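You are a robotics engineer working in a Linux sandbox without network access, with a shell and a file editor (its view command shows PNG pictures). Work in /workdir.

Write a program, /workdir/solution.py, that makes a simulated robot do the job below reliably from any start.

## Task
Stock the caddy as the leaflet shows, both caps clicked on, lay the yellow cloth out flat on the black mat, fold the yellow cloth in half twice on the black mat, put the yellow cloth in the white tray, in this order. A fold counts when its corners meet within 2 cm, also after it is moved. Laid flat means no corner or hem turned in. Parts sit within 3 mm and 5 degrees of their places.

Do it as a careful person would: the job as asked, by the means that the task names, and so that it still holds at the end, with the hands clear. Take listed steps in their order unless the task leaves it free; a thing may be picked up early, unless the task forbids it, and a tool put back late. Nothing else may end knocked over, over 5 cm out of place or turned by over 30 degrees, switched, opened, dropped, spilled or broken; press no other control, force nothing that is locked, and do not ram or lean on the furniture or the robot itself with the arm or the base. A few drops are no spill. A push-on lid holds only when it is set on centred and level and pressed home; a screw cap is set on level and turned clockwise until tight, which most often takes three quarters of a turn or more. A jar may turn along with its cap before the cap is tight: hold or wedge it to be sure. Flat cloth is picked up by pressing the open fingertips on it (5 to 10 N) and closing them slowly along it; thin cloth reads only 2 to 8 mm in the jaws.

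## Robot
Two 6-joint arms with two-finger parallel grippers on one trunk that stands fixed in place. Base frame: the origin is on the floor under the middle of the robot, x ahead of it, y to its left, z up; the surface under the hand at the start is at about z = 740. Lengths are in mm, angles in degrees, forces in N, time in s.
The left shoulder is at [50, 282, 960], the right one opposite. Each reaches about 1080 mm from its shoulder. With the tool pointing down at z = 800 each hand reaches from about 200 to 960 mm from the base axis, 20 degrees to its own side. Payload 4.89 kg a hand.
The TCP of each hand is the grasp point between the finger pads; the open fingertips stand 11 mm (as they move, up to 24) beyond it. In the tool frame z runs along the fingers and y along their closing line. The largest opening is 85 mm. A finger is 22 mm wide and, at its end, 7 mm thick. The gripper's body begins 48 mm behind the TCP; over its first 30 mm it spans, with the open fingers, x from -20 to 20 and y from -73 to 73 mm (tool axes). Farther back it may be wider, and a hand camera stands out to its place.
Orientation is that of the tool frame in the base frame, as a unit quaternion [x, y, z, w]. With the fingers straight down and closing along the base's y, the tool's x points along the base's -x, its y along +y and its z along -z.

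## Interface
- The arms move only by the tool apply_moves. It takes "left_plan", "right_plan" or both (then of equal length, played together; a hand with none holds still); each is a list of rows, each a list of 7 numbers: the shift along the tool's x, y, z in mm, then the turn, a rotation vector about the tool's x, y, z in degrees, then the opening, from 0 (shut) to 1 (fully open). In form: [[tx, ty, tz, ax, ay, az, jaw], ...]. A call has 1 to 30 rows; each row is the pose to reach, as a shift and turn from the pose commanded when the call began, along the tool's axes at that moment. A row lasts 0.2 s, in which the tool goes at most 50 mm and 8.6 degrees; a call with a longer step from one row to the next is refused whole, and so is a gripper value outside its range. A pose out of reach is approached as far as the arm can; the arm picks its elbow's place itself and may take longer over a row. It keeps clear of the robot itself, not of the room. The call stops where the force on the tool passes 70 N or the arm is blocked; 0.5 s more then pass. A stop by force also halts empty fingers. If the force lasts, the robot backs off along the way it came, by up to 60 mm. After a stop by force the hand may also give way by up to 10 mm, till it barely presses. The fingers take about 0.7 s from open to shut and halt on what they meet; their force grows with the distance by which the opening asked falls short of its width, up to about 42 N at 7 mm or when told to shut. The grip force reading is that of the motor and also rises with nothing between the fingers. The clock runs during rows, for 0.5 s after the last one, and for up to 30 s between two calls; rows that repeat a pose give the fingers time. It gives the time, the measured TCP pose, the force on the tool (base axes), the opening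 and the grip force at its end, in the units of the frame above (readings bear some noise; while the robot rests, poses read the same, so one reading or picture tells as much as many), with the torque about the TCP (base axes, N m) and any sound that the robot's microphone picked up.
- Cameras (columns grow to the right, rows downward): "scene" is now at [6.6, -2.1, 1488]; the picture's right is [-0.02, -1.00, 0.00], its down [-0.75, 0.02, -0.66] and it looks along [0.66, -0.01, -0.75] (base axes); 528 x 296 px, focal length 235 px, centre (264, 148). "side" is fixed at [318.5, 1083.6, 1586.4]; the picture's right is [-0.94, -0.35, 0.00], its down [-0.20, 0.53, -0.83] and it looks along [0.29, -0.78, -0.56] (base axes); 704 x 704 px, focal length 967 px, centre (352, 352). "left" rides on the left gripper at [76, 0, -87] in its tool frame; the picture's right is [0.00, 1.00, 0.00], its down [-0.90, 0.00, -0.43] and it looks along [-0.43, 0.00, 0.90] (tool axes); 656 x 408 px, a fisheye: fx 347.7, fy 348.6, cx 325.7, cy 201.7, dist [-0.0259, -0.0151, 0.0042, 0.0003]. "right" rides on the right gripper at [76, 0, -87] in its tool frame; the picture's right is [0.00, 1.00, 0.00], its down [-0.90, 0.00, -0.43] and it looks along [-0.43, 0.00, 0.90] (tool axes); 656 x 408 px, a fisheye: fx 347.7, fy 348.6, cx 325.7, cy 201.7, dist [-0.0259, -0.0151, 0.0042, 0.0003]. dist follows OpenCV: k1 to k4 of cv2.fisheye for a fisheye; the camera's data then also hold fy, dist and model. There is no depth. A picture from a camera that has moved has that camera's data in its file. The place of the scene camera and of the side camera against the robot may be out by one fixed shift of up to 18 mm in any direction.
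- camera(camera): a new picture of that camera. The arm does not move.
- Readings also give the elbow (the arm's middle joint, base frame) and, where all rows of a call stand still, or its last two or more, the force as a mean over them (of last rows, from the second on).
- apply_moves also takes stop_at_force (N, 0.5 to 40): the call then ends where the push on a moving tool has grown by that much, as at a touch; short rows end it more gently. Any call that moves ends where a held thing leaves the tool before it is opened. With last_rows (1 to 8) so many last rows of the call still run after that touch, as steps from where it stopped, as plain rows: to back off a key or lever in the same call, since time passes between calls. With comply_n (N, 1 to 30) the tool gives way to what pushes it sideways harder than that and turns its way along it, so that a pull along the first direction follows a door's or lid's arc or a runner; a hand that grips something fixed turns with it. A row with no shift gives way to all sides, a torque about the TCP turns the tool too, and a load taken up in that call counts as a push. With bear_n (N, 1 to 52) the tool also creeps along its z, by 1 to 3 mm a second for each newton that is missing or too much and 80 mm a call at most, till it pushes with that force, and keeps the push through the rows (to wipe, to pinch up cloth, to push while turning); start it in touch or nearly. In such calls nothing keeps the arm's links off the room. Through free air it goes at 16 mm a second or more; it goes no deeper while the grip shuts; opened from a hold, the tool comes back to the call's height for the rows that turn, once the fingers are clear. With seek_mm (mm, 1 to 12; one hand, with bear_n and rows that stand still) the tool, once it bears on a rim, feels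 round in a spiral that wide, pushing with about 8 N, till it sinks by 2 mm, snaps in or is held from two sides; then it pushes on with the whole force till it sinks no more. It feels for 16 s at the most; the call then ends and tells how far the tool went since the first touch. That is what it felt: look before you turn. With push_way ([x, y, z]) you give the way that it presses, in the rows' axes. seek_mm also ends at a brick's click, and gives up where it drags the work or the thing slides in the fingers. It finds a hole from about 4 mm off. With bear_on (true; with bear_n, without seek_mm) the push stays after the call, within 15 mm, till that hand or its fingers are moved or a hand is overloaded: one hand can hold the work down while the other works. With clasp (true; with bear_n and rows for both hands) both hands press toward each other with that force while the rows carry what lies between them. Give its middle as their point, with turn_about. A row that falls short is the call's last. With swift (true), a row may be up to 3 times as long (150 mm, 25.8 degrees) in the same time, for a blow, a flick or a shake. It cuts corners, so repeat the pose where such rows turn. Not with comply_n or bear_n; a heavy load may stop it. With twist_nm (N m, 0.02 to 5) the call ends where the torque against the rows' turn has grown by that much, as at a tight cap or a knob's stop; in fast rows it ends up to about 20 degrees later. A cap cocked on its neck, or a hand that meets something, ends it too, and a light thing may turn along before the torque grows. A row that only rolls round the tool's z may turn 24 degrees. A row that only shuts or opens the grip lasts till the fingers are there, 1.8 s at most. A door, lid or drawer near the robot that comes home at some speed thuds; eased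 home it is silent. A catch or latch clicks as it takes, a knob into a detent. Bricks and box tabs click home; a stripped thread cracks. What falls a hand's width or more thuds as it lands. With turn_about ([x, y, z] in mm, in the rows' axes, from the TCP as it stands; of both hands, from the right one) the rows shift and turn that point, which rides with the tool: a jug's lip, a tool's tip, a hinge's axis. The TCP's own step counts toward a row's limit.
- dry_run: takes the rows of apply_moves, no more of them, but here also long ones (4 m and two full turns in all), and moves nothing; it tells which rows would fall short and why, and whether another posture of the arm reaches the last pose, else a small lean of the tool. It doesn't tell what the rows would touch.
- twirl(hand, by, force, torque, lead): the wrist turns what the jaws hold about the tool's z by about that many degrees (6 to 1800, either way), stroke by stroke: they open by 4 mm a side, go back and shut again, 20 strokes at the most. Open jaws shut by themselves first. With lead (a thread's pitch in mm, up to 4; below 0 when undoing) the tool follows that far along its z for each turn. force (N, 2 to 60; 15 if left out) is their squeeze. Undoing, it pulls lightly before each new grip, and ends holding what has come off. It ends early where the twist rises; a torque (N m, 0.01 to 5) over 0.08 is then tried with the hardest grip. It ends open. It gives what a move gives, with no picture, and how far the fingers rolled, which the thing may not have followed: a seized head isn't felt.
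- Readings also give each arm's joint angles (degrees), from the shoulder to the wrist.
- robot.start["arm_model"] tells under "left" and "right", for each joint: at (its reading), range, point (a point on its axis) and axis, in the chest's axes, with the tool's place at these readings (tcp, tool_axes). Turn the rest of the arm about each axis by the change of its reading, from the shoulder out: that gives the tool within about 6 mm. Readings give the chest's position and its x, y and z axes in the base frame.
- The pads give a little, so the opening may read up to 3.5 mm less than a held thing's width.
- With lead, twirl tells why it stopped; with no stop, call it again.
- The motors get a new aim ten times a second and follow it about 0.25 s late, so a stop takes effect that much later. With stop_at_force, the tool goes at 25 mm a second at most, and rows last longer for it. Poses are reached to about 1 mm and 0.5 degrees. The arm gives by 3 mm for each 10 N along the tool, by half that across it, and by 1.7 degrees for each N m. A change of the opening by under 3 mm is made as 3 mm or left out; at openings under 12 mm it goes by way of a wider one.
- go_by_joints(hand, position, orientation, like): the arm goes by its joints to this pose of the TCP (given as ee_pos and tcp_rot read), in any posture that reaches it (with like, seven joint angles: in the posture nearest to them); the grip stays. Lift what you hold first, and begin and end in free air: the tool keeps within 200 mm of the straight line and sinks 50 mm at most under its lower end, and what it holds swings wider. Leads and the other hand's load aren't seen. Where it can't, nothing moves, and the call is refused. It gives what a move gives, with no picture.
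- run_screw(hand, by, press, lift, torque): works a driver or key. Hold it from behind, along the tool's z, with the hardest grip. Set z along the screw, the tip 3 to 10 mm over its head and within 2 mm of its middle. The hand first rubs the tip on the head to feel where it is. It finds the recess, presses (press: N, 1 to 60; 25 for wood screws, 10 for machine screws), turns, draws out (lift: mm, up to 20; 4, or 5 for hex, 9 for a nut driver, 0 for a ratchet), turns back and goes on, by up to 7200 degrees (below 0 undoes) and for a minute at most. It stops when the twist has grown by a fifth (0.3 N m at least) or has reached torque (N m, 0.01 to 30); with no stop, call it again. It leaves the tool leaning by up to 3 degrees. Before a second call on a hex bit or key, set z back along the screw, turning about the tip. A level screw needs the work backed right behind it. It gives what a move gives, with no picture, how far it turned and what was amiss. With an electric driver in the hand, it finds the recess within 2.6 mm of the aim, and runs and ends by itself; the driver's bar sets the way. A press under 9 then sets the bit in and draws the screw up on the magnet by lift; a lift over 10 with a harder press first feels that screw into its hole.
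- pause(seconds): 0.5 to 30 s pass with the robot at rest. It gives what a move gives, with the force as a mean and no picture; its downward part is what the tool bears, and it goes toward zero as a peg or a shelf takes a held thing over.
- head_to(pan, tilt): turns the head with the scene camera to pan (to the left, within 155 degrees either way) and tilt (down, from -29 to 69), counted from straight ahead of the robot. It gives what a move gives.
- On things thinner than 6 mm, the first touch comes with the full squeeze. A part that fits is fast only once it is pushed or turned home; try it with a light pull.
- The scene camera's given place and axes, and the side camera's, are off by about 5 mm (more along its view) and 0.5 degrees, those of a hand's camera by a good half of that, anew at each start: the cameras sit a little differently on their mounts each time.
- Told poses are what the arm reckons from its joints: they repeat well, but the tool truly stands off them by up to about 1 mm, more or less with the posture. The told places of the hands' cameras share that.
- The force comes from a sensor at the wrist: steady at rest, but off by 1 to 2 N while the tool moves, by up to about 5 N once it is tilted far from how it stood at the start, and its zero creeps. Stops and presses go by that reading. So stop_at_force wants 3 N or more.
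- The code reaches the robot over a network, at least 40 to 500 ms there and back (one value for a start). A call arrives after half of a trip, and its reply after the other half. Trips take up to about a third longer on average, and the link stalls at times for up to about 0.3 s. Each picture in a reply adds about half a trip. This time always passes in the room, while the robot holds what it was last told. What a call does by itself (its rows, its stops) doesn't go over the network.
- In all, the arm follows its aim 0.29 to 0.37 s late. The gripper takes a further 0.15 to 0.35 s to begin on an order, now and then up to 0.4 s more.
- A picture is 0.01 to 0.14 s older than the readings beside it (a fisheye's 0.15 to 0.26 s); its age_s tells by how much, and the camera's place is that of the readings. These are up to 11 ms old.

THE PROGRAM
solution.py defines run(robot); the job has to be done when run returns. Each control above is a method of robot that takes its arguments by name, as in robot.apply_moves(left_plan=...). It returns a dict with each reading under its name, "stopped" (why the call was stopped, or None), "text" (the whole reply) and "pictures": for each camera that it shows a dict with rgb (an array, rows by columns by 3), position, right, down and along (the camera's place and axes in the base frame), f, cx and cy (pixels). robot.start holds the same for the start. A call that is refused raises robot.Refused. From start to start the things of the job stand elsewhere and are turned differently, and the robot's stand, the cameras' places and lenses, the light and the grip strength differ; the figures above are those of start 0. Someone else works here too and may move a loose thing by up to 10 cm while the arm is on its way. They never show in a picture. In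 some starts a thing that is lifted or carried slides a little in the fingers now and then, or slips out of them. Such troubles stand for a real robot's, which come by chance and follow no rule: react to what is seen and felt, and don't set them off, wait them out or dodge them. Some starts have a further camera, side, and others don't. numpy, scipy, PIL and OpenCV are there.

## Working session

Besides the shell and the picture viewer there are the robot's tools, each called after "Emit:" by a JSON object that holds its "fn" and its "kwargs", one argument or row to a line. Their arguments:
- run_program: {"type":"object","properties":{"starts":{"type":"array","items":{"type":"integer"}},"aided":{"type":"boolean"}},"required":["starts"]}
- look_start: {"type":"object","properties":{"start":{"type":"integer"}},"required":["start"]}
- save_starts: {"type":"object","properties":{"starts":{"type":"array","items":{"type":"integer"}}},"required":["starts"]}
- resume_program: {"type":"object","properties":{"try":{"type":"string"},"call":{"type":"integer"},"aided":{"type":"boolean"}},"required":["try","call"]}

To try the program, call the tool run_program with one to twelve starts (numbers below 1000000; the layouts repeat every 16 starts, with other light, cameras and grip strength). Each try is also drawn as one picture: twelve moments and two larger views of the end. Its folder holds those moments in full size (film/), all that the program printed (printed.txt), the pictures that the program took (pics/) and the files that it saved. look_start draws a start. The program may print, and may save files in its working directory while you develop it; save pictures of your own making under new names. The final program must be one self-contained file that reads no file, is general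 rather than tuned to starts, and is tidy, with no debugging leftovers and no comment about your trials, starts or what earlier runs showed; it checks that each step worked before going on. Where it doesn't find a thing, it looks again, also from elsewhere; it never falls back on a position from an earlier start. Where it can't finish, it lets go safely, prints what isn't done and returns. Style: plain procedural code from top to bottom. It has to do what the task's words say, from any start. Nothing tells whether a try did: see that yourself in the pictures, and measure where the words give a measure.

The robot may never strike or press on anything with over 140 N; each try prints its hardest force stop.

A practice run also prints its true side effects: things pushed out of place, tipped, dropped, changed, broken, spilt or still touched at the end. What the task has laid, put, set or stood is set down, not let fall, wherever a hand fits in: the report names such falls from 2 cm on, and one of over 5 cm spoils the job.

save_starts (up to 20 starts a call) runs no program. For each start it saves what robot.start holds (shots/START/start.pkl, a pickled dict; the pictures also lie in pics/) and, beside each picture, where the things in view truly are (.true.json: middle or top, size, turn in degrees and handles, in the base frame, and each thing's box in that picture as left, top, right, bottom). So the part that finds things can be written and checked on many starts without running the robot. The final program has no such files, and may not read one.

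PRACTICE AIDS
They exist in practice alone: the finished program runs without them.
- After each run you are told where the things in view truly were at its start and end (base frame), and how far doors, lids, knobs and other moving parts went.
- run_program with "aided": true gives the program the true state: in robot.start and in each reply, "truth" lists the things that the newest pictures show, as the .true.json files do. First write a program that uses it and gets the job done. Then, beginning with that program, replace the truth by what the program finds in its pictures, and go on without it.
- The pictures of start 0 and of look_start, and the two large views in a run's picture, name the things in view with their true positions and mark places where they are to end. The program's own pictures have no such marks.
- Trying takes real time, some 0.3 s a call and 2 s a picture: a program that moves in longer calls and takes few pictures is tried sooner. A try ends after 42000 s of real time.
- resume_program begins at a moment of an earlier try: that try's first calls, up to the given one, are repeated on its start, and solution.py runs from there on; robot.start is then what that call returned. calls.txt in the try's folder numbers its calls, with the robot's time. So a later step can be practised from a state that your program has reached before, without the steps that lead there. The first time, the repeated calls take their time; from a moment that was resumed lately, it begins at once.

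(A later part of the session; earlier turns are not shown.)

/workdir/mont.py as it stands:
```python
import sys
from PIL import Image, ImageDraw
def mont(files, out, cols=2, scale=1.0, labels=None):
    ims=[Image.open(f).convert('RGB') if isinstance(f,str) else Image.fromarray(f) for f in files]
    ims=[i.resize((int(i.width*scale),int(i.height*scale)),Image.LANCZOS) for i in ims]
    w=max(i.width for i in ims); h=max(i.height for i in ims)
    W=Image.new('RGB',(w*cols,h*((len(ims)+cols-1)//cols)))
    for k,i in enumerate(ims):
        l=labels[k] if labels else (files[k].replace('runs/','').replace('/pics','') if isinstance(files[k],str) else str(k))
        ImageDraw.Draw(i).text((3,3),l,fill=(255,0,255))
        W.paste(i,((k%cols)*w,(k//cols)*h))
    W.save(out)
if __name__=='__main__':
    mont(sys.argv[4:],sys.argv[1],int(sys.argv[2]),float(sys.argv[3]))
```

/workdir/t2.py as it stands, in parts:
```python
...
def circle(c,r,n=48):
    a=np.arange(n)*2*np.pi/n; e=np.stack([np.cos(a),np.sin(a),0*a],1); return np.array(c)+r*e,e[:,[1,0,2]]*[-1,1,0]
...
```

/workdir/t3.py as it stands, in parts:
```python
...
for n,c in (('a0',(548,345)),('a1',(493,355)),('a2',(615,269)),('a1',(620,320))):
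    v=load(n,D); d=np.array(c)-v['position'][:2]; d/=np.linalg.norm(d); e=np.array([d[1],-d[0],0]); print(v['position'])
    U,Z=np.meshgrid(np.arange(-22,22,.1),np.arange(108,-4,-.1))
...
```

View /workdir/v/m.png

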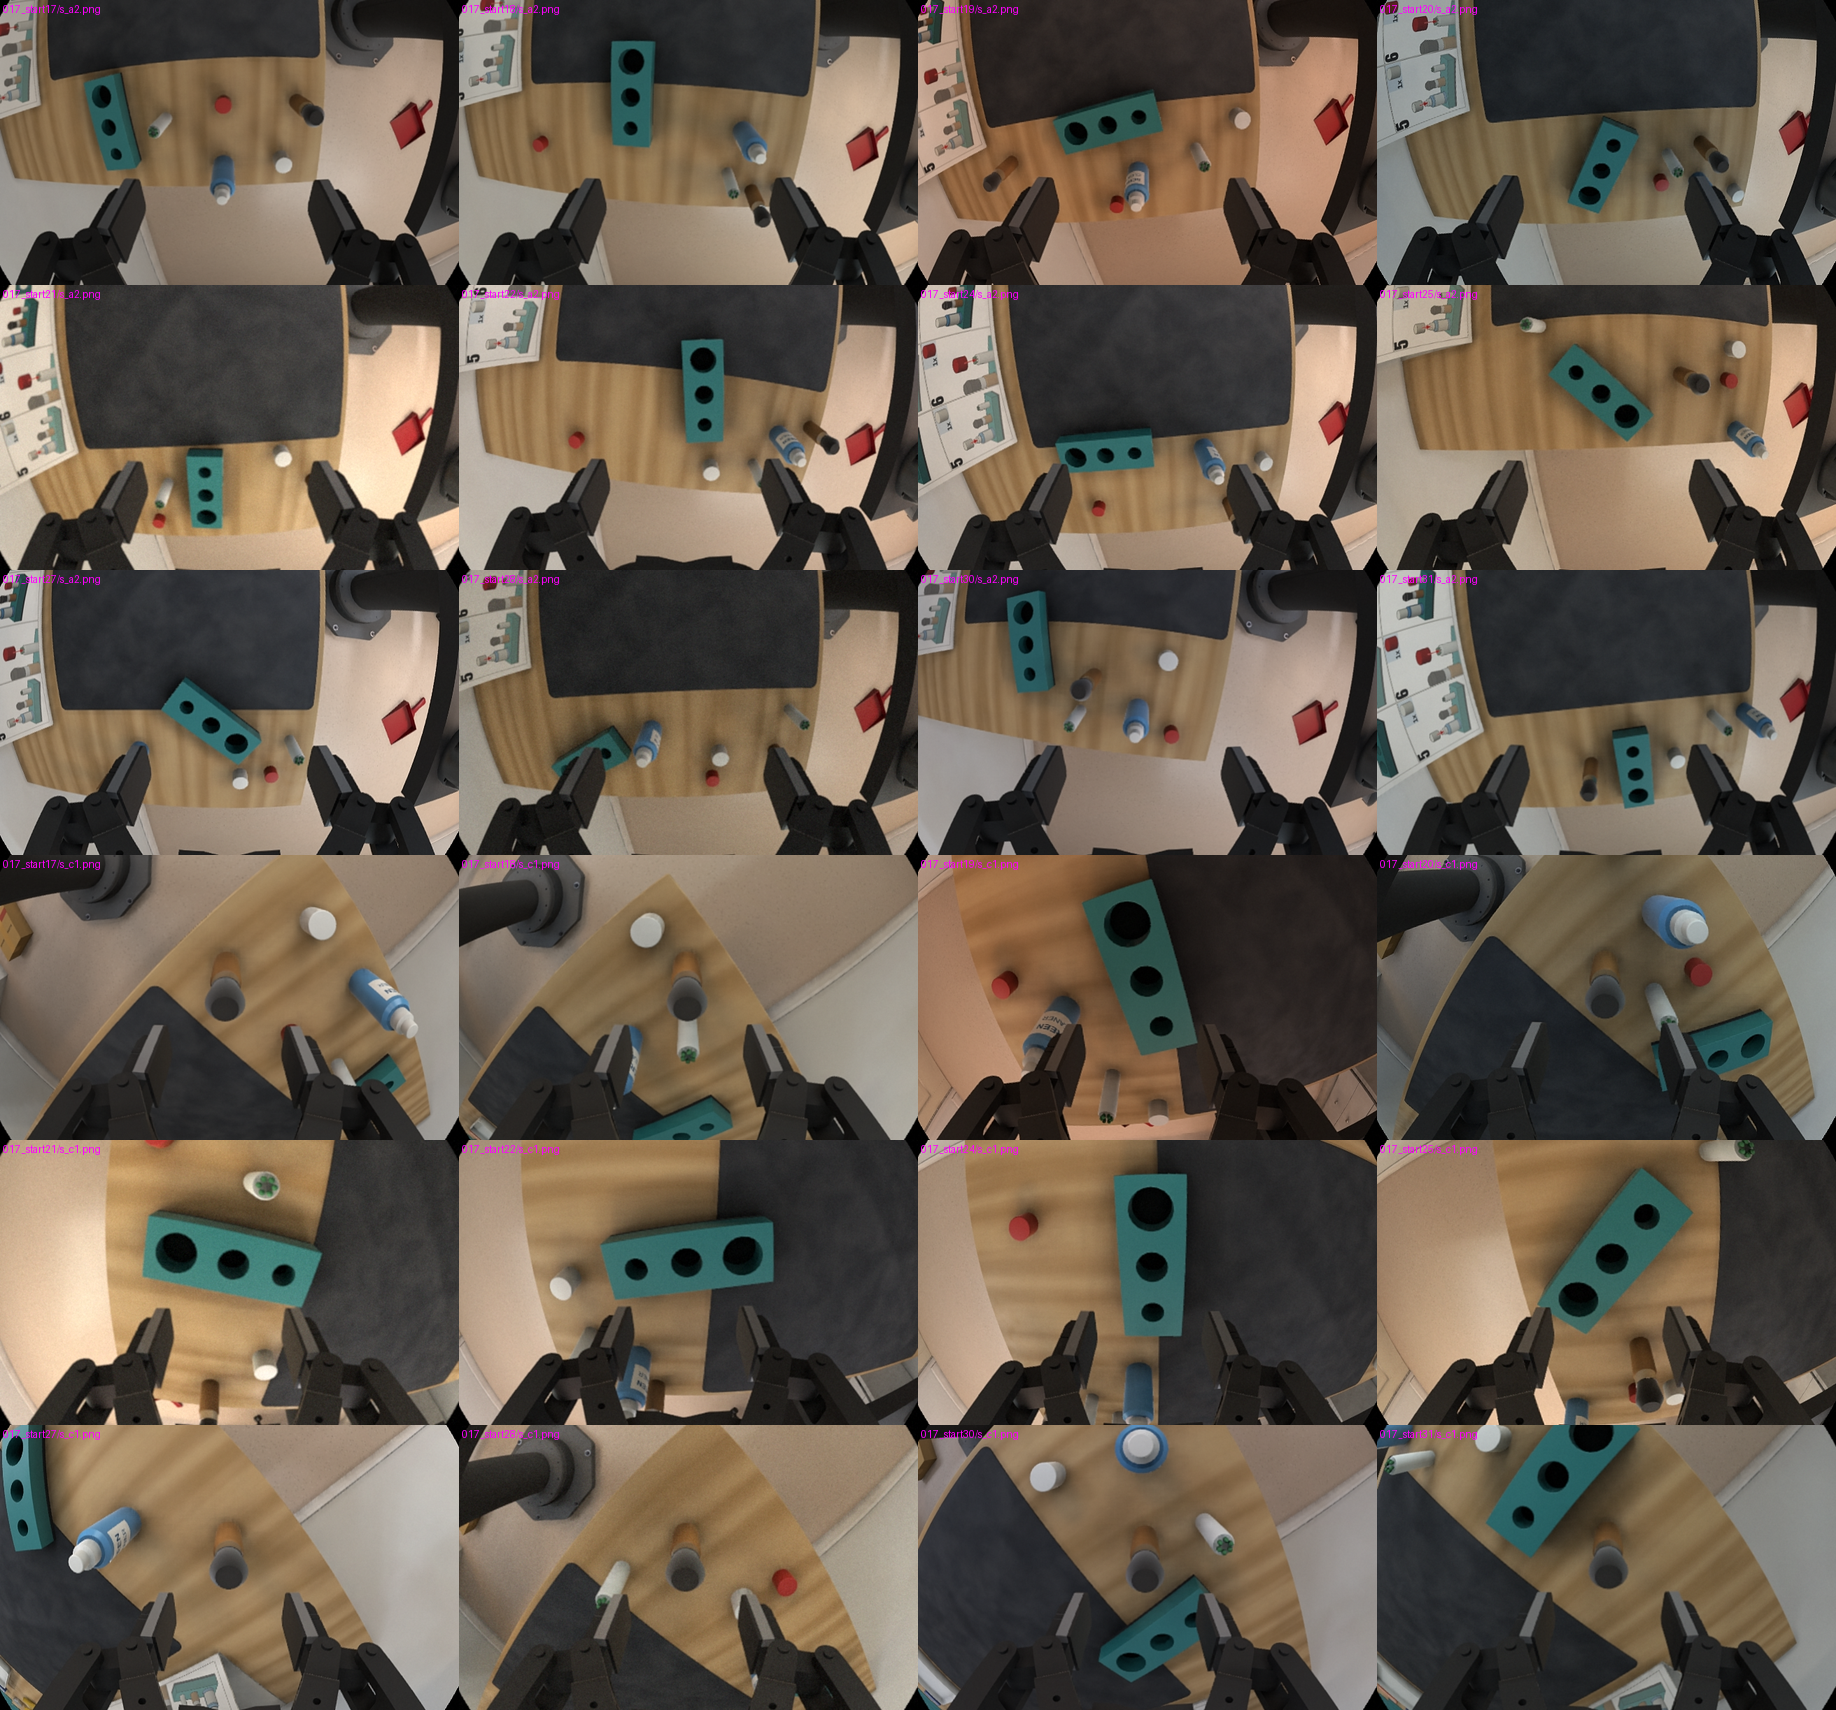

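```bash
cd /workdir && python3 - <<'E'
import pickle,glob
for d in sorted(glob.glob('runs/017_*')):
    p,t,r=pickle.load(open(d+'/c1.pkl','rb')); print(d[-7:],r['left_joint angles'][-1],[k[:50] for k in r if 'hand' in k],p['f'],p['cx'],p['cy'],p['rgb'].shape,p.get('model'))
E
cat > src/a_head.py <<'E'
"""Stock the cleaning caddy, then lay the yellow cloth flat, fold it twice and put it in the tray."""
import cv2
import numpy as np
from scipy.optimize import least_squares
from scipy.spatial.transform import Rotation

TABLE = 740.0
MAT = 742.0
UP = np.array([0.0, 0.0, 1.0])
HANDS = ("left", "right")
FULL = 85.0  # widest opening of the jaws
CAMERA = np.array([76.0, 0.0, -87.0])  # place of a hand's camera in its tool frame

now = {}    # the latest readings
asked = {}  # the opening last asked of each hand, mm
mount = {}  # how each hand's camera sits off its told place: shift in mm, turn in degrees


class Stuck(Exception):
    """A step of the job can't be finished."""


# ---------------------------------------------------------------- geometry

def unit(v):
    v = np.asarray(v, float)
    return v / np.maximum(np.linalg.norm(v, axis=-1, keepdims=True), 1e-9)


def length(v):
    return np.linalg.norm(v, axis=-1)


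def heading(v):
    return np.degrees(np.arctan2(v[1], v[0]))


def toward(angle):
    a = np.radians(angle)
    return np.stack([np.cos(a), np.sin(a)], -1)


def wrap(angle, period=360):
    return (angle + period / 2) % period - period / 2


def at(xy, z):
    """Points with the given plan position at height z."""
    xy = np.asarray(xy, float)[..., :2]
    return np.concatenate([xy, np.broadcast_to(z, xy.shape[:-1])[..., None]], -1)


def turn(rotvec):
    return Rotation.from_rotvec(np.array(rotvec, float), degrees=True).as_matrix()


def rotvec(matrix):
    return Rotation.from_matrix(matrix).as_rotvec(degrees=True)


def swing(a, b):
    """The shortest turn that takes direction a to direction b."""
    axis = np.cross(a, b)
    return turn(unit(axis) * np.degrees(np.arctan2(length(axis), np.dot(a, b))))


def down(yaw, pitch=0.0):
    """Tool pointing down. Its camera looks toward yaw, and a negative pitch leans the fingers that way."""
    return turn(UP * yaw) @ turn([0, pitch, 0]) @ np.diag([-1.0, 1.0, -1.0])


def lean_and_yaw(axes):
    lean = swing(-UP, axes[:, 2])
    return rotvec(lean), heading(-(lean.T @ axes)[:, 0])


def tip(opening):
    """How far the fingertips stand beyond the TCP."""
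    return np.sqrt(57.15 ** 2 - (opening / 2 - 5.8) ** 2) - 32.8


def ramp(value, zero, one):
    return np.clip((value - zero) / (one - zero), 0, 1)

E
cat > src/c_vision.py <<'E'

# ---------------------------------------------------------------- pictures

def make_view(picture, hand, readings):
    view = dict(picture, hand=hand)
    view["axes"] = np.array([picture["right"], picture["down"], picture["along"]], float)
    view["smooth"] = cv2.GaussianBlur(picture["rgb"].astype(np.float32), (0, 0), 0.8)
    place, axes = pose(hand, readings)
    half, end = readings[hand + "_width"] / 2, tip(readings[hand + "_width"])
    clear = np.ones(picture["rgb"].shape[:2], np.float32)
    for side in (-1, 1):
        pad = [(x, half + y, end + z) for x in (-12, 12) for y in (-1, 9) for z in (1, -45)]
        link = [(x, half + y, end + z) for x in (-17, 17) for y, z in ((0, -36), (8, -17), (48, -26), (54, -62), (0, -62))]
        for corners in (pad, link):
            pixels = project(view, place + (np.array(corners) * [1, side, 1]) @ axes.T)
            cv2.fillConvexPoly(clear, cv2.convexHull(np.round(pixels).astype(np.int32)), 0)
    clear[:3] = clear[-25:] = clear[:, :3] = clear[:, -3:] = 0
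    view["clear"] = clear
    return view


def project(view, points, offset=None):
    """The pixels at which points of the base frame show."""
    offset = mount[view["hand"]] if offset is None else offset
    d = (points - np.asarray(view["position"])) @ (turn(offset[3:]) @ view["axes"]).T + offset[:3]
    r = np.maximum(np.hypot(d[..., 0], d[..., 1]), 1e-9)
    angle = np.minimum(np.arctan2(r, d[..., 2]), 1.5)
    if view.get("model") == "fisheye":
        bent = angle * np.polyval([*view["dist"][::-1], 1], angle ** 2)
    else:
        bent = np.tan(angle)
    return d[..., :2] * (bent / r)[..., None] * [view["f"], view.get("fy", view["f"])] + [view["cx"], view["cy"]]


def sample(image, pixels):
    """Values of an image at pixels of any array shape; zero outside."""
    flat = np.asarray(pixels, np.float32).reshape(-1, 2)
    block = np.pad(flat, ((0, -len(flat) % 256), (0, 0))).reshape(-1, 256, 2)
    values = cv2.remap(image, block, None, cv2.INTER_LINEAR).reshape(-1, *image.shape[2:])
    return values[:len(flat)].reshape(*pixels.shape[:-1], *image.shape[2:])


def nearest_edges(view, points, tangents, reach):
    """For each point of a model's edges: the strongest edge across it, the edge's normal, and whether there is one."""
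    pixels = project(view, points)
    normals = unit(project(view, points + 0.1 * tangents) - pixels)[:, ::-1] * [1, -1]
    steps = np.arange(-reach - 1.25, reach + 1.3, 0.125)
    line = sample(np.sqrt(view["smooth"] + 20), pixels[:, None] + steps[:, None] * normals[:, None])
    contrast = length(line[:, 16:] - line[:, :-16])
    peak = np.zeros(contrast.shape, bool)
    peak[:, 1:-1] = (contrast[:, 1:-1] >= contrast[:, 2:]) & (contrast[:, 1:-1] >= contrast[:, :-2])
    merit = contrast * peak * (1 - 0.3 * (steps[8:-8] / (reach + 2)) ** 2)
    found = pixels + steps[8:-8][merit.argmax(1), None] * normals
    shown = sample(view["clear"], pixels) > 0.5
    return found, normals, shown & (merit.max(1) > 0.45), shown


def fit_edges(views, edges_of, place, axes, slack, reaches=(6, 4, 2.5, 1.5), calibrate=False):
    """Move a model till its edges lie on those in the views.

    slack: how far it may shift (mm) and turn (degrees) along and about its own axes.
    Gives the place, the axes and the share of its edges that were met. With calibrate, the camera's mount is fitted too.
    """
    hand = views[0]["hand"]
    x = np.r_[np.zeros(6), mount[hand] if calibrate else []]
    prior = np.r_[slack, [3, 3, 4, 0.3, 0.3, 0.3] if calibrate else []]

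    def moved(x):
        return place + axes @ x[:3], axes @ turn(x[3:6])

    def misses(x):
        p, a = moved(x)
        offset = x[6:] if calibrate else None
        return np.concatenate([((project(view, p + points @ a.T, offset) - found) * normals).sum(1)
                               for view, points, found, normals in matches])

    for reach in reaches:
        p, a = moved(x)
        matches, count = [], 0
        for view in views:
            points, tangents = edges_of((view["position"] - p) @ a)
            found, normals, good, shown = nearest_edges(view, p + points @ a.T, tangents @ a.T, reach)
            matches.append((view, points[good], found[good], normals[good]))
            count += shown.sum()
        scale = reach / 3

        def costs(x):
            miss = misses(x)
            return np.r_[np.sign(miss) * np.sqrt(np.log1p((miss / scale) ** 2)), x / prior]

        x = least_squares(costs, x, x_scale=prior, max_nfev=12).x
        if calibrate:
            mount[hand] = x[6:]
    return (*moved(x), (np.abs(misses(x)) < 0.8).sum() / max(count, 20))


def ring(centre, radius, count=40):
    out = at(toward(np.arange(count) * 360 / count), 0)
    return centre + radius * out, np.cross(UP, out)


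def frame_edges(half_x, half_y, trim, count):
    """Points and tangents along the sides of a rectangle, short of its corners."""
    corners = np.array([[1, 1, 0], [-1, 1, 0], [-1, -1, 0], [1, -1, 0]]) * [half_x, half_y, 0]
    sides = []
    for a, b in zip(corners, np.roll(corners, -1, 0)):
        along = unit(b - a)
        sides.append((np.linspace(a + trim * along, b - trim * along, count), np.tile(along, (count, 1))))
    return sides


def joined(curves):
    return np.vstack([c[0] for c in curves]), np.vstack([c[1] for c in curves])

E
cat > dev.py <<'E'
import glob,pickle,sys
src=''.join(open(f).read() for f in sorted(glob.glob('/workdir/src/[a-y]_*.py')))
exec(compile(src,'sol','exec'))
np.set_printoptions(precision=2,suppress=True,linewidth=200)
from mont import mont
if 'pose' not in globals():
    def pose(h,r): return np.array(r[h+'_ee_pos'],float),Rotation.from_quat(r[h+'_tcp_rot']).as_matrix()
for h in HANDS: mount[h]=np.zeros(6)
def load(f,hand='left'):
    p,t,r=pickle.load(open(f,'rb'))[:3]; v=make_view(p,hand,r); v['T']={x['name']:x for x in t or []}; return v
def draw(v,P,s=2,box=None,col=(255,0,0)):
    im=cv2.resize((v['rgb']*(.6+.4*v['clear'][...,None])).astype(np.uint8),None,fx=s,fy=s,interpolation=cv2.INTER_CUBIC)
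    U=project(v,P)*s+(s-1)/2
    for u in U: cv2.circle(im,tuple(np.round(u).astype(int)),1,col,-1)
    if box:
        c=np.clip(np.round((U.min(0)+U.max(0))/2).astype(int),box,np.array(im.shape[1::-1])-box); im=im[c[1]-box[1]:c[1]+box[1],c[0]-box[0]:c[0]+box[0]]
    return im
E
cat > t4.py <<'E'
from dev import *
import time
def caddy_edges(eye): return joined([ring(np.array([x,0,0]),r) for x,r in((-47,17.8),(2,13.3),(47,10.3))]+frame_edges(75,28,3,24))
M={};ims=[]
for d in sorted(glob.glob('runs/017_*')):
    mount['left']=np.zeros(6)
    V=[load(d+'/%s.pkl'%n) for n in('b0','b1','a1','a2')]; c=V[0]['T']['cleaning caddy']; p=at(c['centre'],772); a=turn(UP*c['yaw']); t0=time.time()
    p,a,q=fit_edges(V,caddy_edges,p,a,[10,10,1,1,.7,5],(14,10,7,4,2.5,1.5,1.5),True)
    print(d[-2:],p-c['centre'],rotvec(swing(UP,a[:,2])),c['tilt'],round(q,2),mount['left'],round(time.time()-t0,1),[ (fit_edges([v],caddy_edges,p,a,[5,5,.01,.01,.01,2],(3,1.5))[0]-p)[:2] for v in V]); M[d]=mount['left']
    V=[load(d+'/%s.pkl'%n) for n in('b0',)]
    ims.append(draw(V[0],p+caddy_edges(0)[0]@a.T,1))
pickle.dump(M,open('M17.pkl','wb')); mont(ims[:6],'v/m.png',3,1)
E
python3 t4.py
```

```text
start17 -38.4 [] 347.7 325.7 201.7 (408, 656, 3) fisheye
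start18 -59.5 [] 347.7 325.7 201.7 (408, 656, 3) fisheye
start19 175.3 ['left hand out of reach, approached as far as the a'] 347.7 325.7 201.7 (408, 656, 3) fisheye
start20 -48.4 [] 347.7 325.7 201.7 (408, 656, 3) fisheye
start21 175.1 ['left hand out of reach, approached as far as the a'] 347.7 325.7 201.7 (408, 656, 3) fisheye
start22 175.5 ['left hand out of reach, approached as far as the a'] 347.7 325.7 201.7 (408, 656, 3) fisheye
start24 175.2 ['left hand out of reach, approached as far as the a'] 347.7 325.7 201.7 (408, 656, 3) fisheye
start25 175.4 ['left hand out of reach, approached as far as the a'] 347.7 325.7 201.7 (408, 656, 3) fisheye
start27 -54.5 [] 347.7 325.7 201.7 (408, 656, 3) fisheye
start28 -59.0 [] 347.7 325.7 201.7 (408, 656, 3) fisheye
start30 -39.5 [] 347.7 325.7 201.7 (408, 656, 3) fisheye
start31 -55.5 [] 347.7 325.7 201.7 (408, 656, 3) fisheye
17 [-0.57 -0.23 16.29] [-0.37  0.28  0.  ] 0 0.96 [ 0.38  1.37 -4.33  0.58  0.13  0.  ] 0.2 [array([-0.04,  0.03]), array([0.01, 0.01]), array([0.2 , 0.13]), array([-0.1 , -0.13])]
18 [-0.05  1.2  14.62] [-1.35  0.19  0.  ] 1 0.9 [ 3.15  1.31 -6.63  0.62 -0.38 -0.36] 0.2 [array([-0.01, -0.01]), array([-0.01, -0.  ]), array([-0.1 ,  0.03]), array([-0.01, -0.02])]
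19 [ 0.18  1.26 14.77] [-2.52 -0.34  0.  ] 2 0.96 [-1.07  1.53 -7.96  0.56  0.06  0.01] 0.2 [array([0.  , 0.03]), array([0.  , 0.02]), array([0.07, 0.05]), array([-0.07, -0.09])]
20 [-0.61  0.11 14.72] [-0.3  -0.47  0.  ] 0 0.99 [ 2.02 -0.31 -4.2   0.22 -0.2   0.06] 0.2 [array([-0.  , -0.01]), array([-0.01,  0.  ]), array([0.01, 0.01]), array([-0.01, -0.02])]
21 [-0.17 -0.73 16.28] [-0.34 -1.05  0.  ] 0 0.8 [ 1.34 -1.18 -1.45  0.04 -0.06  0.06] 0.2 [array([ 0., -0.]), array([-0.  ,  0.01]), array([-0.07, -0.13]), array([-0.03, -0.  ])]
22 [ 0.5   0.14 13.23] [-1.2  -0.57  0.  ] 1 0.88 [ 1.24  1.    3.59  0.23 -0.21 -0.3 ] 0.2 [array([-0.  ,  0.02]), array([ 0.  , -0.01]), array([0.09, 0.58]), array([-0.07, -0.21])]
24 [ 0.52  0.56 14.94] [-4.14 -0.52  0.  ] 3 0.94 [ 4.38  1.8   1.22  0.18 -0.21  0.26] 0.2 [array([-0.01, -0.02]), array([-0.02, -0.01]), array([-0.02, -0.01]), array([0.08, 0.05])]
25 [-0.27 -0.31 16.43] [ 0.04 -0.43  0.  ] 0 0.95 [ 3.01 -2.72 -2.04 -0.08 -0.09 -0.29] 0.2 [array([-0.01, -0.01]), array([0.01, 0.  ]), array([-0.03, -0.03]), array([0.  , 0.04])]
27 [-0.16  0.12 17.2 ] [-1.57 -0.07  0.  ] 1 0.96 [ 1.55 -0.78  2.25  0.43  0.19  0.24] 0.2 [array([-0.01,  0.01]), array([ 0.01, -0.01]), array([-0.11, -0.06]), array([0.08, 0.05])]
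28 [-0.25 -0.02 14.07] [-0.16 -0.1   0.  ] 0 0.92 [ 2.02  0.76 -1.52  0.21 -0.53 -0.16] 0.2 [array([-0.02, -0.03]), array([-0.01, -0.01]), array([0.01, 0.01]), array([0.07, 0.13])]
30 [ 0.62  0.71 13.59] [-1.08  0.33  0.  ] 1 0.96 [ 1.52  1.07 -0.52 -0.01 -0.46  0.29] 0.2 [array([-0.03, -0.01]), array([0., 0.]), array([-0.04,  0.08]), array([ 0.03, -0.04])]
31 [-0.31 -0.27 16.12] [ 0.08 -0.53  0.  ] 0 0.93 [ 2.21 -0.48  0.71  0.6   0.19  0.01] 0.2 [array([ 0.  , -0.04]), array([-0.01,  0.02]), array([-0.03, -0.02]), array([0.02, 0.18])]
```

View /workdir/v/m.png

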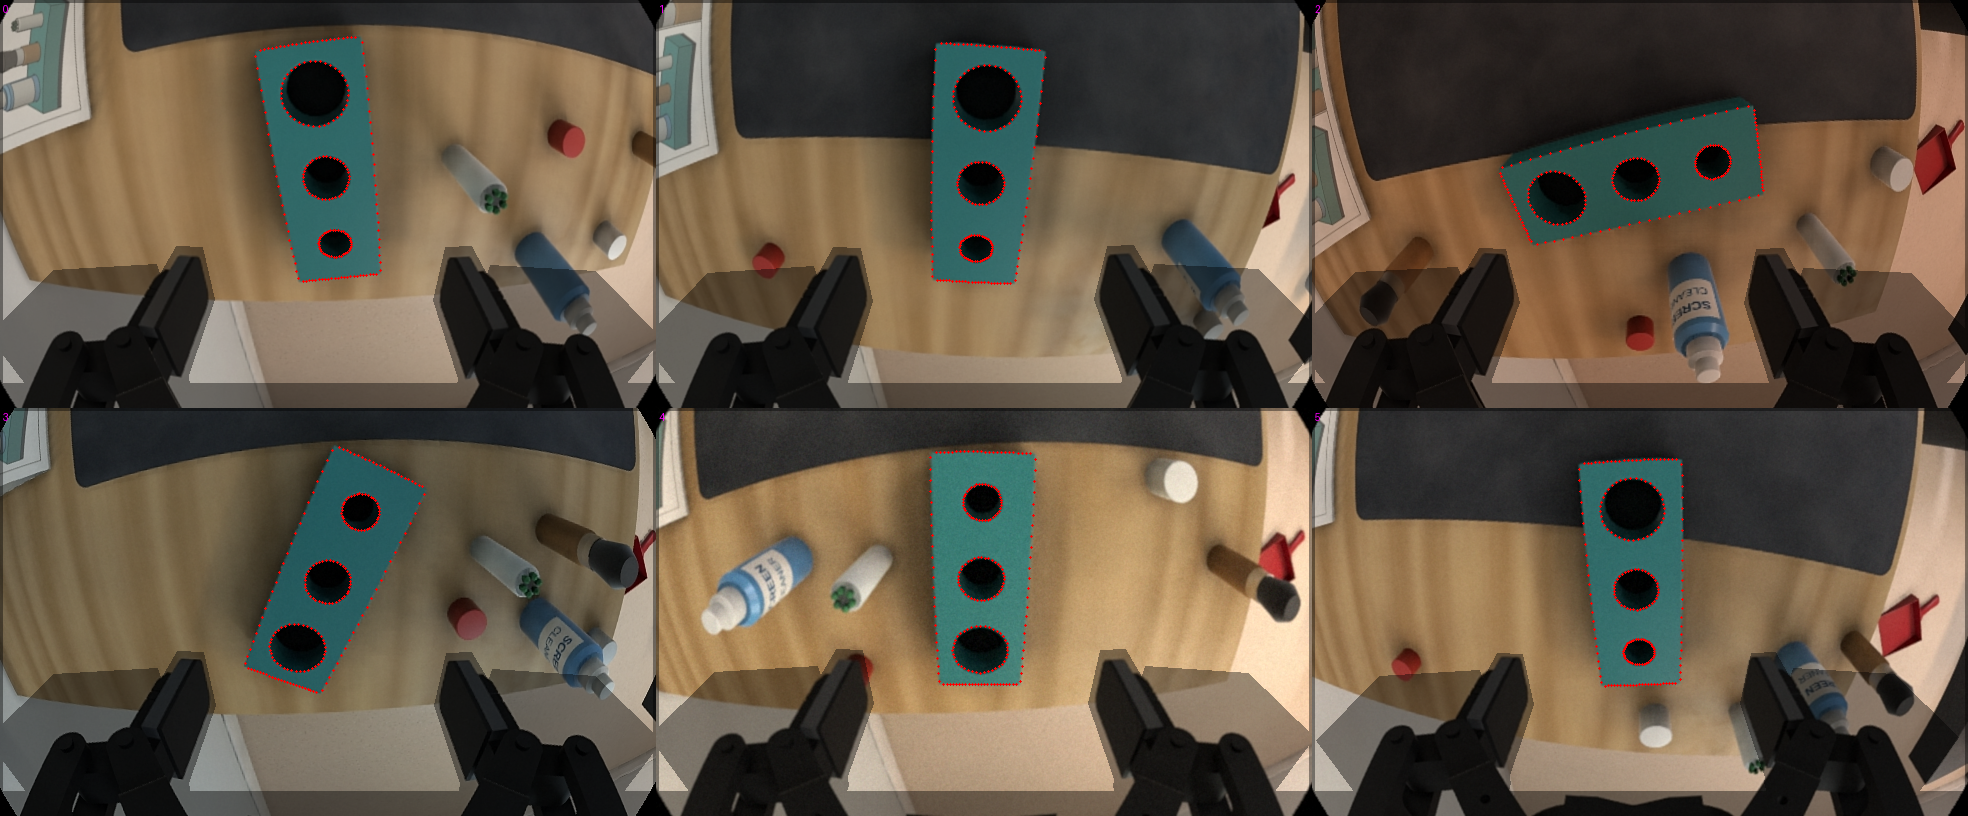

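```bash
cd /workdir && sed -i 's/((0, -36), (8, -17), (48, -26), (54, -62), (0, -62))/((0, -36), (9, -22), (30, -40), (36, -62), (0, -62))/; s/for x in (-17, 17)/for x in (-15, 15)/' src/c_vision.py && cat > t5.py <<'E'
from dev import *
def caddy_edges(eye): return joined([ring(np.array([x,0,0]),r) for x,r in((-47,17.8),(2,13.3),(47,10.3))]+frame_edges(75,28,3,24))
M=pickle.load(open('M17.pkl','rb'))
CE=caddy_edges(0); ME=joined(frame_edges(245,225,20,60))
for d in sorted(glob.glob('runs/017_*')):
    mount['left']=M[d]
    V=[load(d+'/%s.pkl'%n) for n in('b0','b1','a0','a1','a2','c0','c2','c4')]; c=V[0]['T']['cleaning caddy']; m=V[4]['T']['black mat']
    x0=np.r_[c['centre'][:2],c['centre'][2]+16,0,0,c['yaw'],m['top'],0,0,m['yaw'],np.zeros(11)]; x=x0.copy(); x[12:18]=M[d]
    sig=np.r_[5,5,.1,1,1,3,5,5,.02,.05,.05,3,3,3,4,.3,.3,.3,1,1,3,3,1]
    def vv(v,x): return dict(v,f=v['f']*(1+x[18]/100),fy=v['fy']*(1+x[19]/100),cx=v['cx']+x[20],cy=v['cy']+x[21],dist=v['dist']+[x[22]/100,0,0,0])
    def pts(x):
        A=turn([x[3],x[4],0])@turn(UP*x[5]);B=turn([x[9],x[10],0])@turn(UP*x[11]); return np.vstack([x[:3]+CE[0]@A.T,x[6:9]+ME[0]@B.T]),np.vstack([CE[1]@A.T,ME[1]@B.T])
    out=[]
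    for free in (0,1):
        s=sig.copy(); s[18:]*=free+1e-5
        for reach in (6,4,2,1.5):
            mount['left']=x[12:18]; E=[nearest_edges(vv(v,x),*pts(x),reach) for v in V]
            def res(x):
                P=pts(x)[0]; return np.concatenate([((project(vv(v,x),P[e[2]],x[12:18])-e[0][e[2]])*e[1][e[2]]).sum(1) for v,e in zip(V,E)]+[(x-x0)/s])
            x=least_squares(res,x,loss='cauchy',f_scale=reach/3,x_scale=s,max_nfev=10).x
        out.append(np.median(abs(res(x))))
    print(d[-2:],np.array(out),x[12:],'tilt',x[3:5],x[9:11])
E
python3 t5.py
```

```text
17 [0.25 0.25] [-0.01  0.92 -3.93  0.46  0.36  0.13  0.32  0.36 -0.87  0.19 -0.15] tilt [-0.25  0.36] [-0.2 -0. ]
18 [0.27 0.27] [ 2.72  0.79 -6.52  0.68 -0.47 -0.32 -0.05  0.03  1.27  1.06  0.05] tilt [-1.39 -0.27] [-0.44 -0.12]
19 [0.25 0.27] [-1.44  2.32 -9.49  0.33  0.53  0.1  -0.04  0.15 -2.4  -1.47 -0.  ] tilt [-2.58 -0.5 ] [-0.29 -0.6 ]
20 [0.24 0.24] [ 1.59 -1.04 -3.49 -0.08 -0.2   0.21 -0.21 -0.18  0.54 -1.51  0.1 ] tilt [-0.13 -0.07] [-0.2 -0. ]
21 [0.36 0.37] [ 1.85  0.96 -2.45  0.16 -0.22 -0.16  0.56  0.77  0.48 -1.13 -0.08] tilt [-0.5  -1.42] [-0.4  0. ]
22 [0.35 0.35] [ 1.11 -0.03  3.85 -0.3  -0.27 -0.1  -0.25 -0.27  0.24 -2.27  0.11] tilt [-1.22 -0.73] [-0.47 -0.32]
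24 [0.28 0.29] [ 3.93  2.73  1.28  0.1  -0.17  0.31  0.44  0.71  0.12 -0.83 -0.27] tilt [-4.27 -0.53] [-0.55  0.16]
25 [0.25 0.25] [ 3.38 -1.01 -4.56  0.16 -0.03 -0.22 -0.36 -0.16 -0.76  0.23  0.26] tilt [-0.05 -0.11] [-0.34  0.93]
27 [0.21 0.23] [ 1.51 -0.26  1.97  0.47  0.21  0.09  0.36  0.21 -0.03  0.18 -0.02] tilt [-1.56  0.04] [-0.22 -0.01]
28 [0.26 0.26] [ 0.74 -0.14 -0.32  0.08 -0.28 -0.05  0.32  0.05  0.44 -0.13 -0.14] tilt [0.11 0.25] [-0.48 -0.19]
30 [0.27 0.26] [ 0.95  0.98 -0.05  0.15 -0.67  0.3   0.43  0.51  2.22  1.35 -0.21] tilt [-1.   0.3] [-1.1  -0.23]
31 [0.26 0.26] [ 2.57 -0.13  1.05  0.54 -0.04 -0.08  0.5   0.42  0.82 -0.58 -0.22] tilt [-0.11  0.19] [-0.36 -0.17]
```

```bash
cd /workdir && cat > t6.py <<'E'
from dev import *
M=pickle.load(open('M17.pkl','rb'))
B={'blue':('screen spray',[(8,17),(22,17),(76,16)]),'collar':('screen spray',[(86,10.5),(103,3)]),'brown':('dusting brush',[(10,12.5),(35,12.5)]),'dark':('dusting brush',[(88,12),(93,5),(78,12.5)]),'tube':('swab tube',[(10,9.5),(30,9.5),(55,9.5)]),'green':('swab tube',[(70,5)]),'captop':('spray cap',[(28,7)]),'capside':('spray cap',[(14,13.5)]),'red':('swab tube top',[(21,6),(12,12)])}
S={k:[] for k in [*B,'wood','mat','teal','floor']}
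def lc(c): c=np.log(c+8); return np.stack([c[...,0]-c[...,2],c[...,1]-(c[...,0]+c[...,2])/2,c[...,1]],-1)
for d in sorted(glob.glob('runs/017_*')):
    mount['left']=M[d]; W=[]
    for n in ('a0','a1','a2','b0','b1','c0','c1','c2','c3','c4'):
        v=load(d+'/%s.pkl'%n); T=v['T']
        if 'black mat' in T: m=T['black mat']
        A=turn(UP*(m['yaw']+90)); g=np.stack(np.meshgrid(np.arange(-200,300,10),np.arange(260,420,10),[0]),-1).reshape(-1,3)
        def col(P): 
            u=project(v,P); return lc(sample(v['smooth'],u)[sample(v['clear'],u)>.9])
        w=col(m['top']+g@A.T); ref=np.median(w,0); S['wood'].append((w-ref)[::20]); mm=col(m['top']+(g*[.7,1,1]-[0,230,0])@A.T); S['mat'].append((mm-ref)[::40]); W.append(np.r_[ref,np.median(mm,0) if len(mm) else [np.nan]*3])
        for k,(nm,bs) in B.items():
            if nm not in T: continue
            c=at(T[nm]['centre'],740.); f=unit(at(v['position']-c,0))
            steep=length((v['position']-c)[:2])<70
            S[k].append(col(np.array([c+z*UP+r*turn(UP*a)@f for z,r in bs for a in(-45,0,45)]))-ref) if not steep else 0
        if 'cleaning caddy' in T:
            c=T['cleaning caddy']; S['teal'].append(col(at(c['centre'],772.)+np.array([[x,y,0] for x in(-65,25,65) for y in(-20,20)])@turn(UP*c['yaw']).T)-ref)
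    print(d[-2:],np.nanmean(W,0),np.nanstd(W,0))
im=np.full((700,1500,3),255,np.uint8); cols=[(0,0,255),(150,150,255),(200,100,0),(0,0,0),(255,0,255),(0,160,0),(130,0,200),(255,150,200),(255,0,0),(200,200,0),(120,120,120),(0,190,190)]
for (k,v),c in zip(S.items(),cols):
    v=np.vstack(v); print(k,len(v),np.percentile(v,[10,50,90],axis=0).T.ravel())
    for a,b,l in v[::2]:
        cv2.circle(im,(int(450+a*200),int(350-b*250)),1,c,-1); cv2.circle(im,(int(1200+a*200),int(250-l*200)),1,c,-1)
cv2.imwrite('v/m.png',im[...,::-1])
E
python3 t6.py
```

```text
17 [ 0.52  0.06  4.7  -0.03 -0.01  3.85] [0.01 0.   0.05 0.   0.   0.04]
18 [ 0.51  0.07  4.7  -0.05 -0.    3.89] [0.02 0.   0.04 0.01 0.   0.05]
19 [ 0.71  0.03  4.66  0.19 -0.04  3.82] [0.02 0.   0.05 0.   0.   0.07]
20 [ 0.38  0.08  4.59 -0.16  0.01  3.81] [0.01 0.   0.05 0.   0.   0.07]
21 [0.57 0.08 4.95 0.04 0.   4.16] [0.02 0.   0.02 0.01 0.   0.04]
22 [ 0.54  0.07  4.82 -0.01 -0.01  4.02] [0.02 0.   0.03 0.01 0.   0.03]
24 [ 0.53  0.06  4.76 -0.01 -0.02  3.96] [0.02 0.   0.05 0.   0.   0.05]
25 [ 0.59  0.07  4.69  0.07 -0.    3.93] [0.03 0.   0.04 0.   0.   0.07]
27 [ 0.48  0.06  4.86 -0.09 -0.01  4.03] [0.01 0.   0.04 0.   0.   0.04]
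28 [ 0.55  0.07  4.68 -0.    0.01  3.7 ] [0.02 0.   0.05 0.01 0.01 0.53]
30 [ 0.45  0.05  4.67 -0.1  -0.03  3.89] [0.01 0.   0.03 0.   0.   0.05]
31 [ 0.45  0.07  4.73 -0.11 -0.    3.96] [0.01 0.   0.07 0.   0.   0.06]
blue 713 [-1.13 -0.94 -0.65 -0.05 -0.01  0.02 -0.63 -0.23  0.16]
collar 349 [-0.52 -0.47 -0.42 -0.06 -0.05 -0.04 -0.04  0.45  0.56]
brown 498 [ 0.19  0.3   0.37 -0.02  0.    0.02 -0.95 -0.61 -0.28]
dark 567 [-0.47 -0.43 -0.33 -0.08 -0.06 -0.05 -1.08 -0.68 -0.33]
tube 703 [-0.47 -0.41 -0.32 -0.06 -0.04 -0.03 -0.28  0.11  0.47]
green 201 [-0.64 -0.58 -0.52  0.15  0.25  0.37 -0.68 -0.35 -0.06]
captop 251 [-0.5  -0.47 -0.44 -0.06 -0.05 -0.05  0.46  0.52  0.58]
capside 255 [-0.41 -0.33 -0.27 -0.06 -0.04 -0.03 -0.35 -0.13  0.32]
red 516 [ 0.33  0.54  0.74 -0.53 -0.43 -0.21 -1.24 -0.77 -0.54]
wood 3763 [-1.04 -0.    0.07 -0.02 -0.    0.19 -0.29  0.01  0.15]
mat 994 [-0.58 -0.54 -0.5  -0.09 -0.08 -0.06 -0.92 -0.79 -0.66]
teal 574 [-1.22 -1.16 -1.04  0.22  0.27  0.3  -0.09 -0.04  0.01]
```

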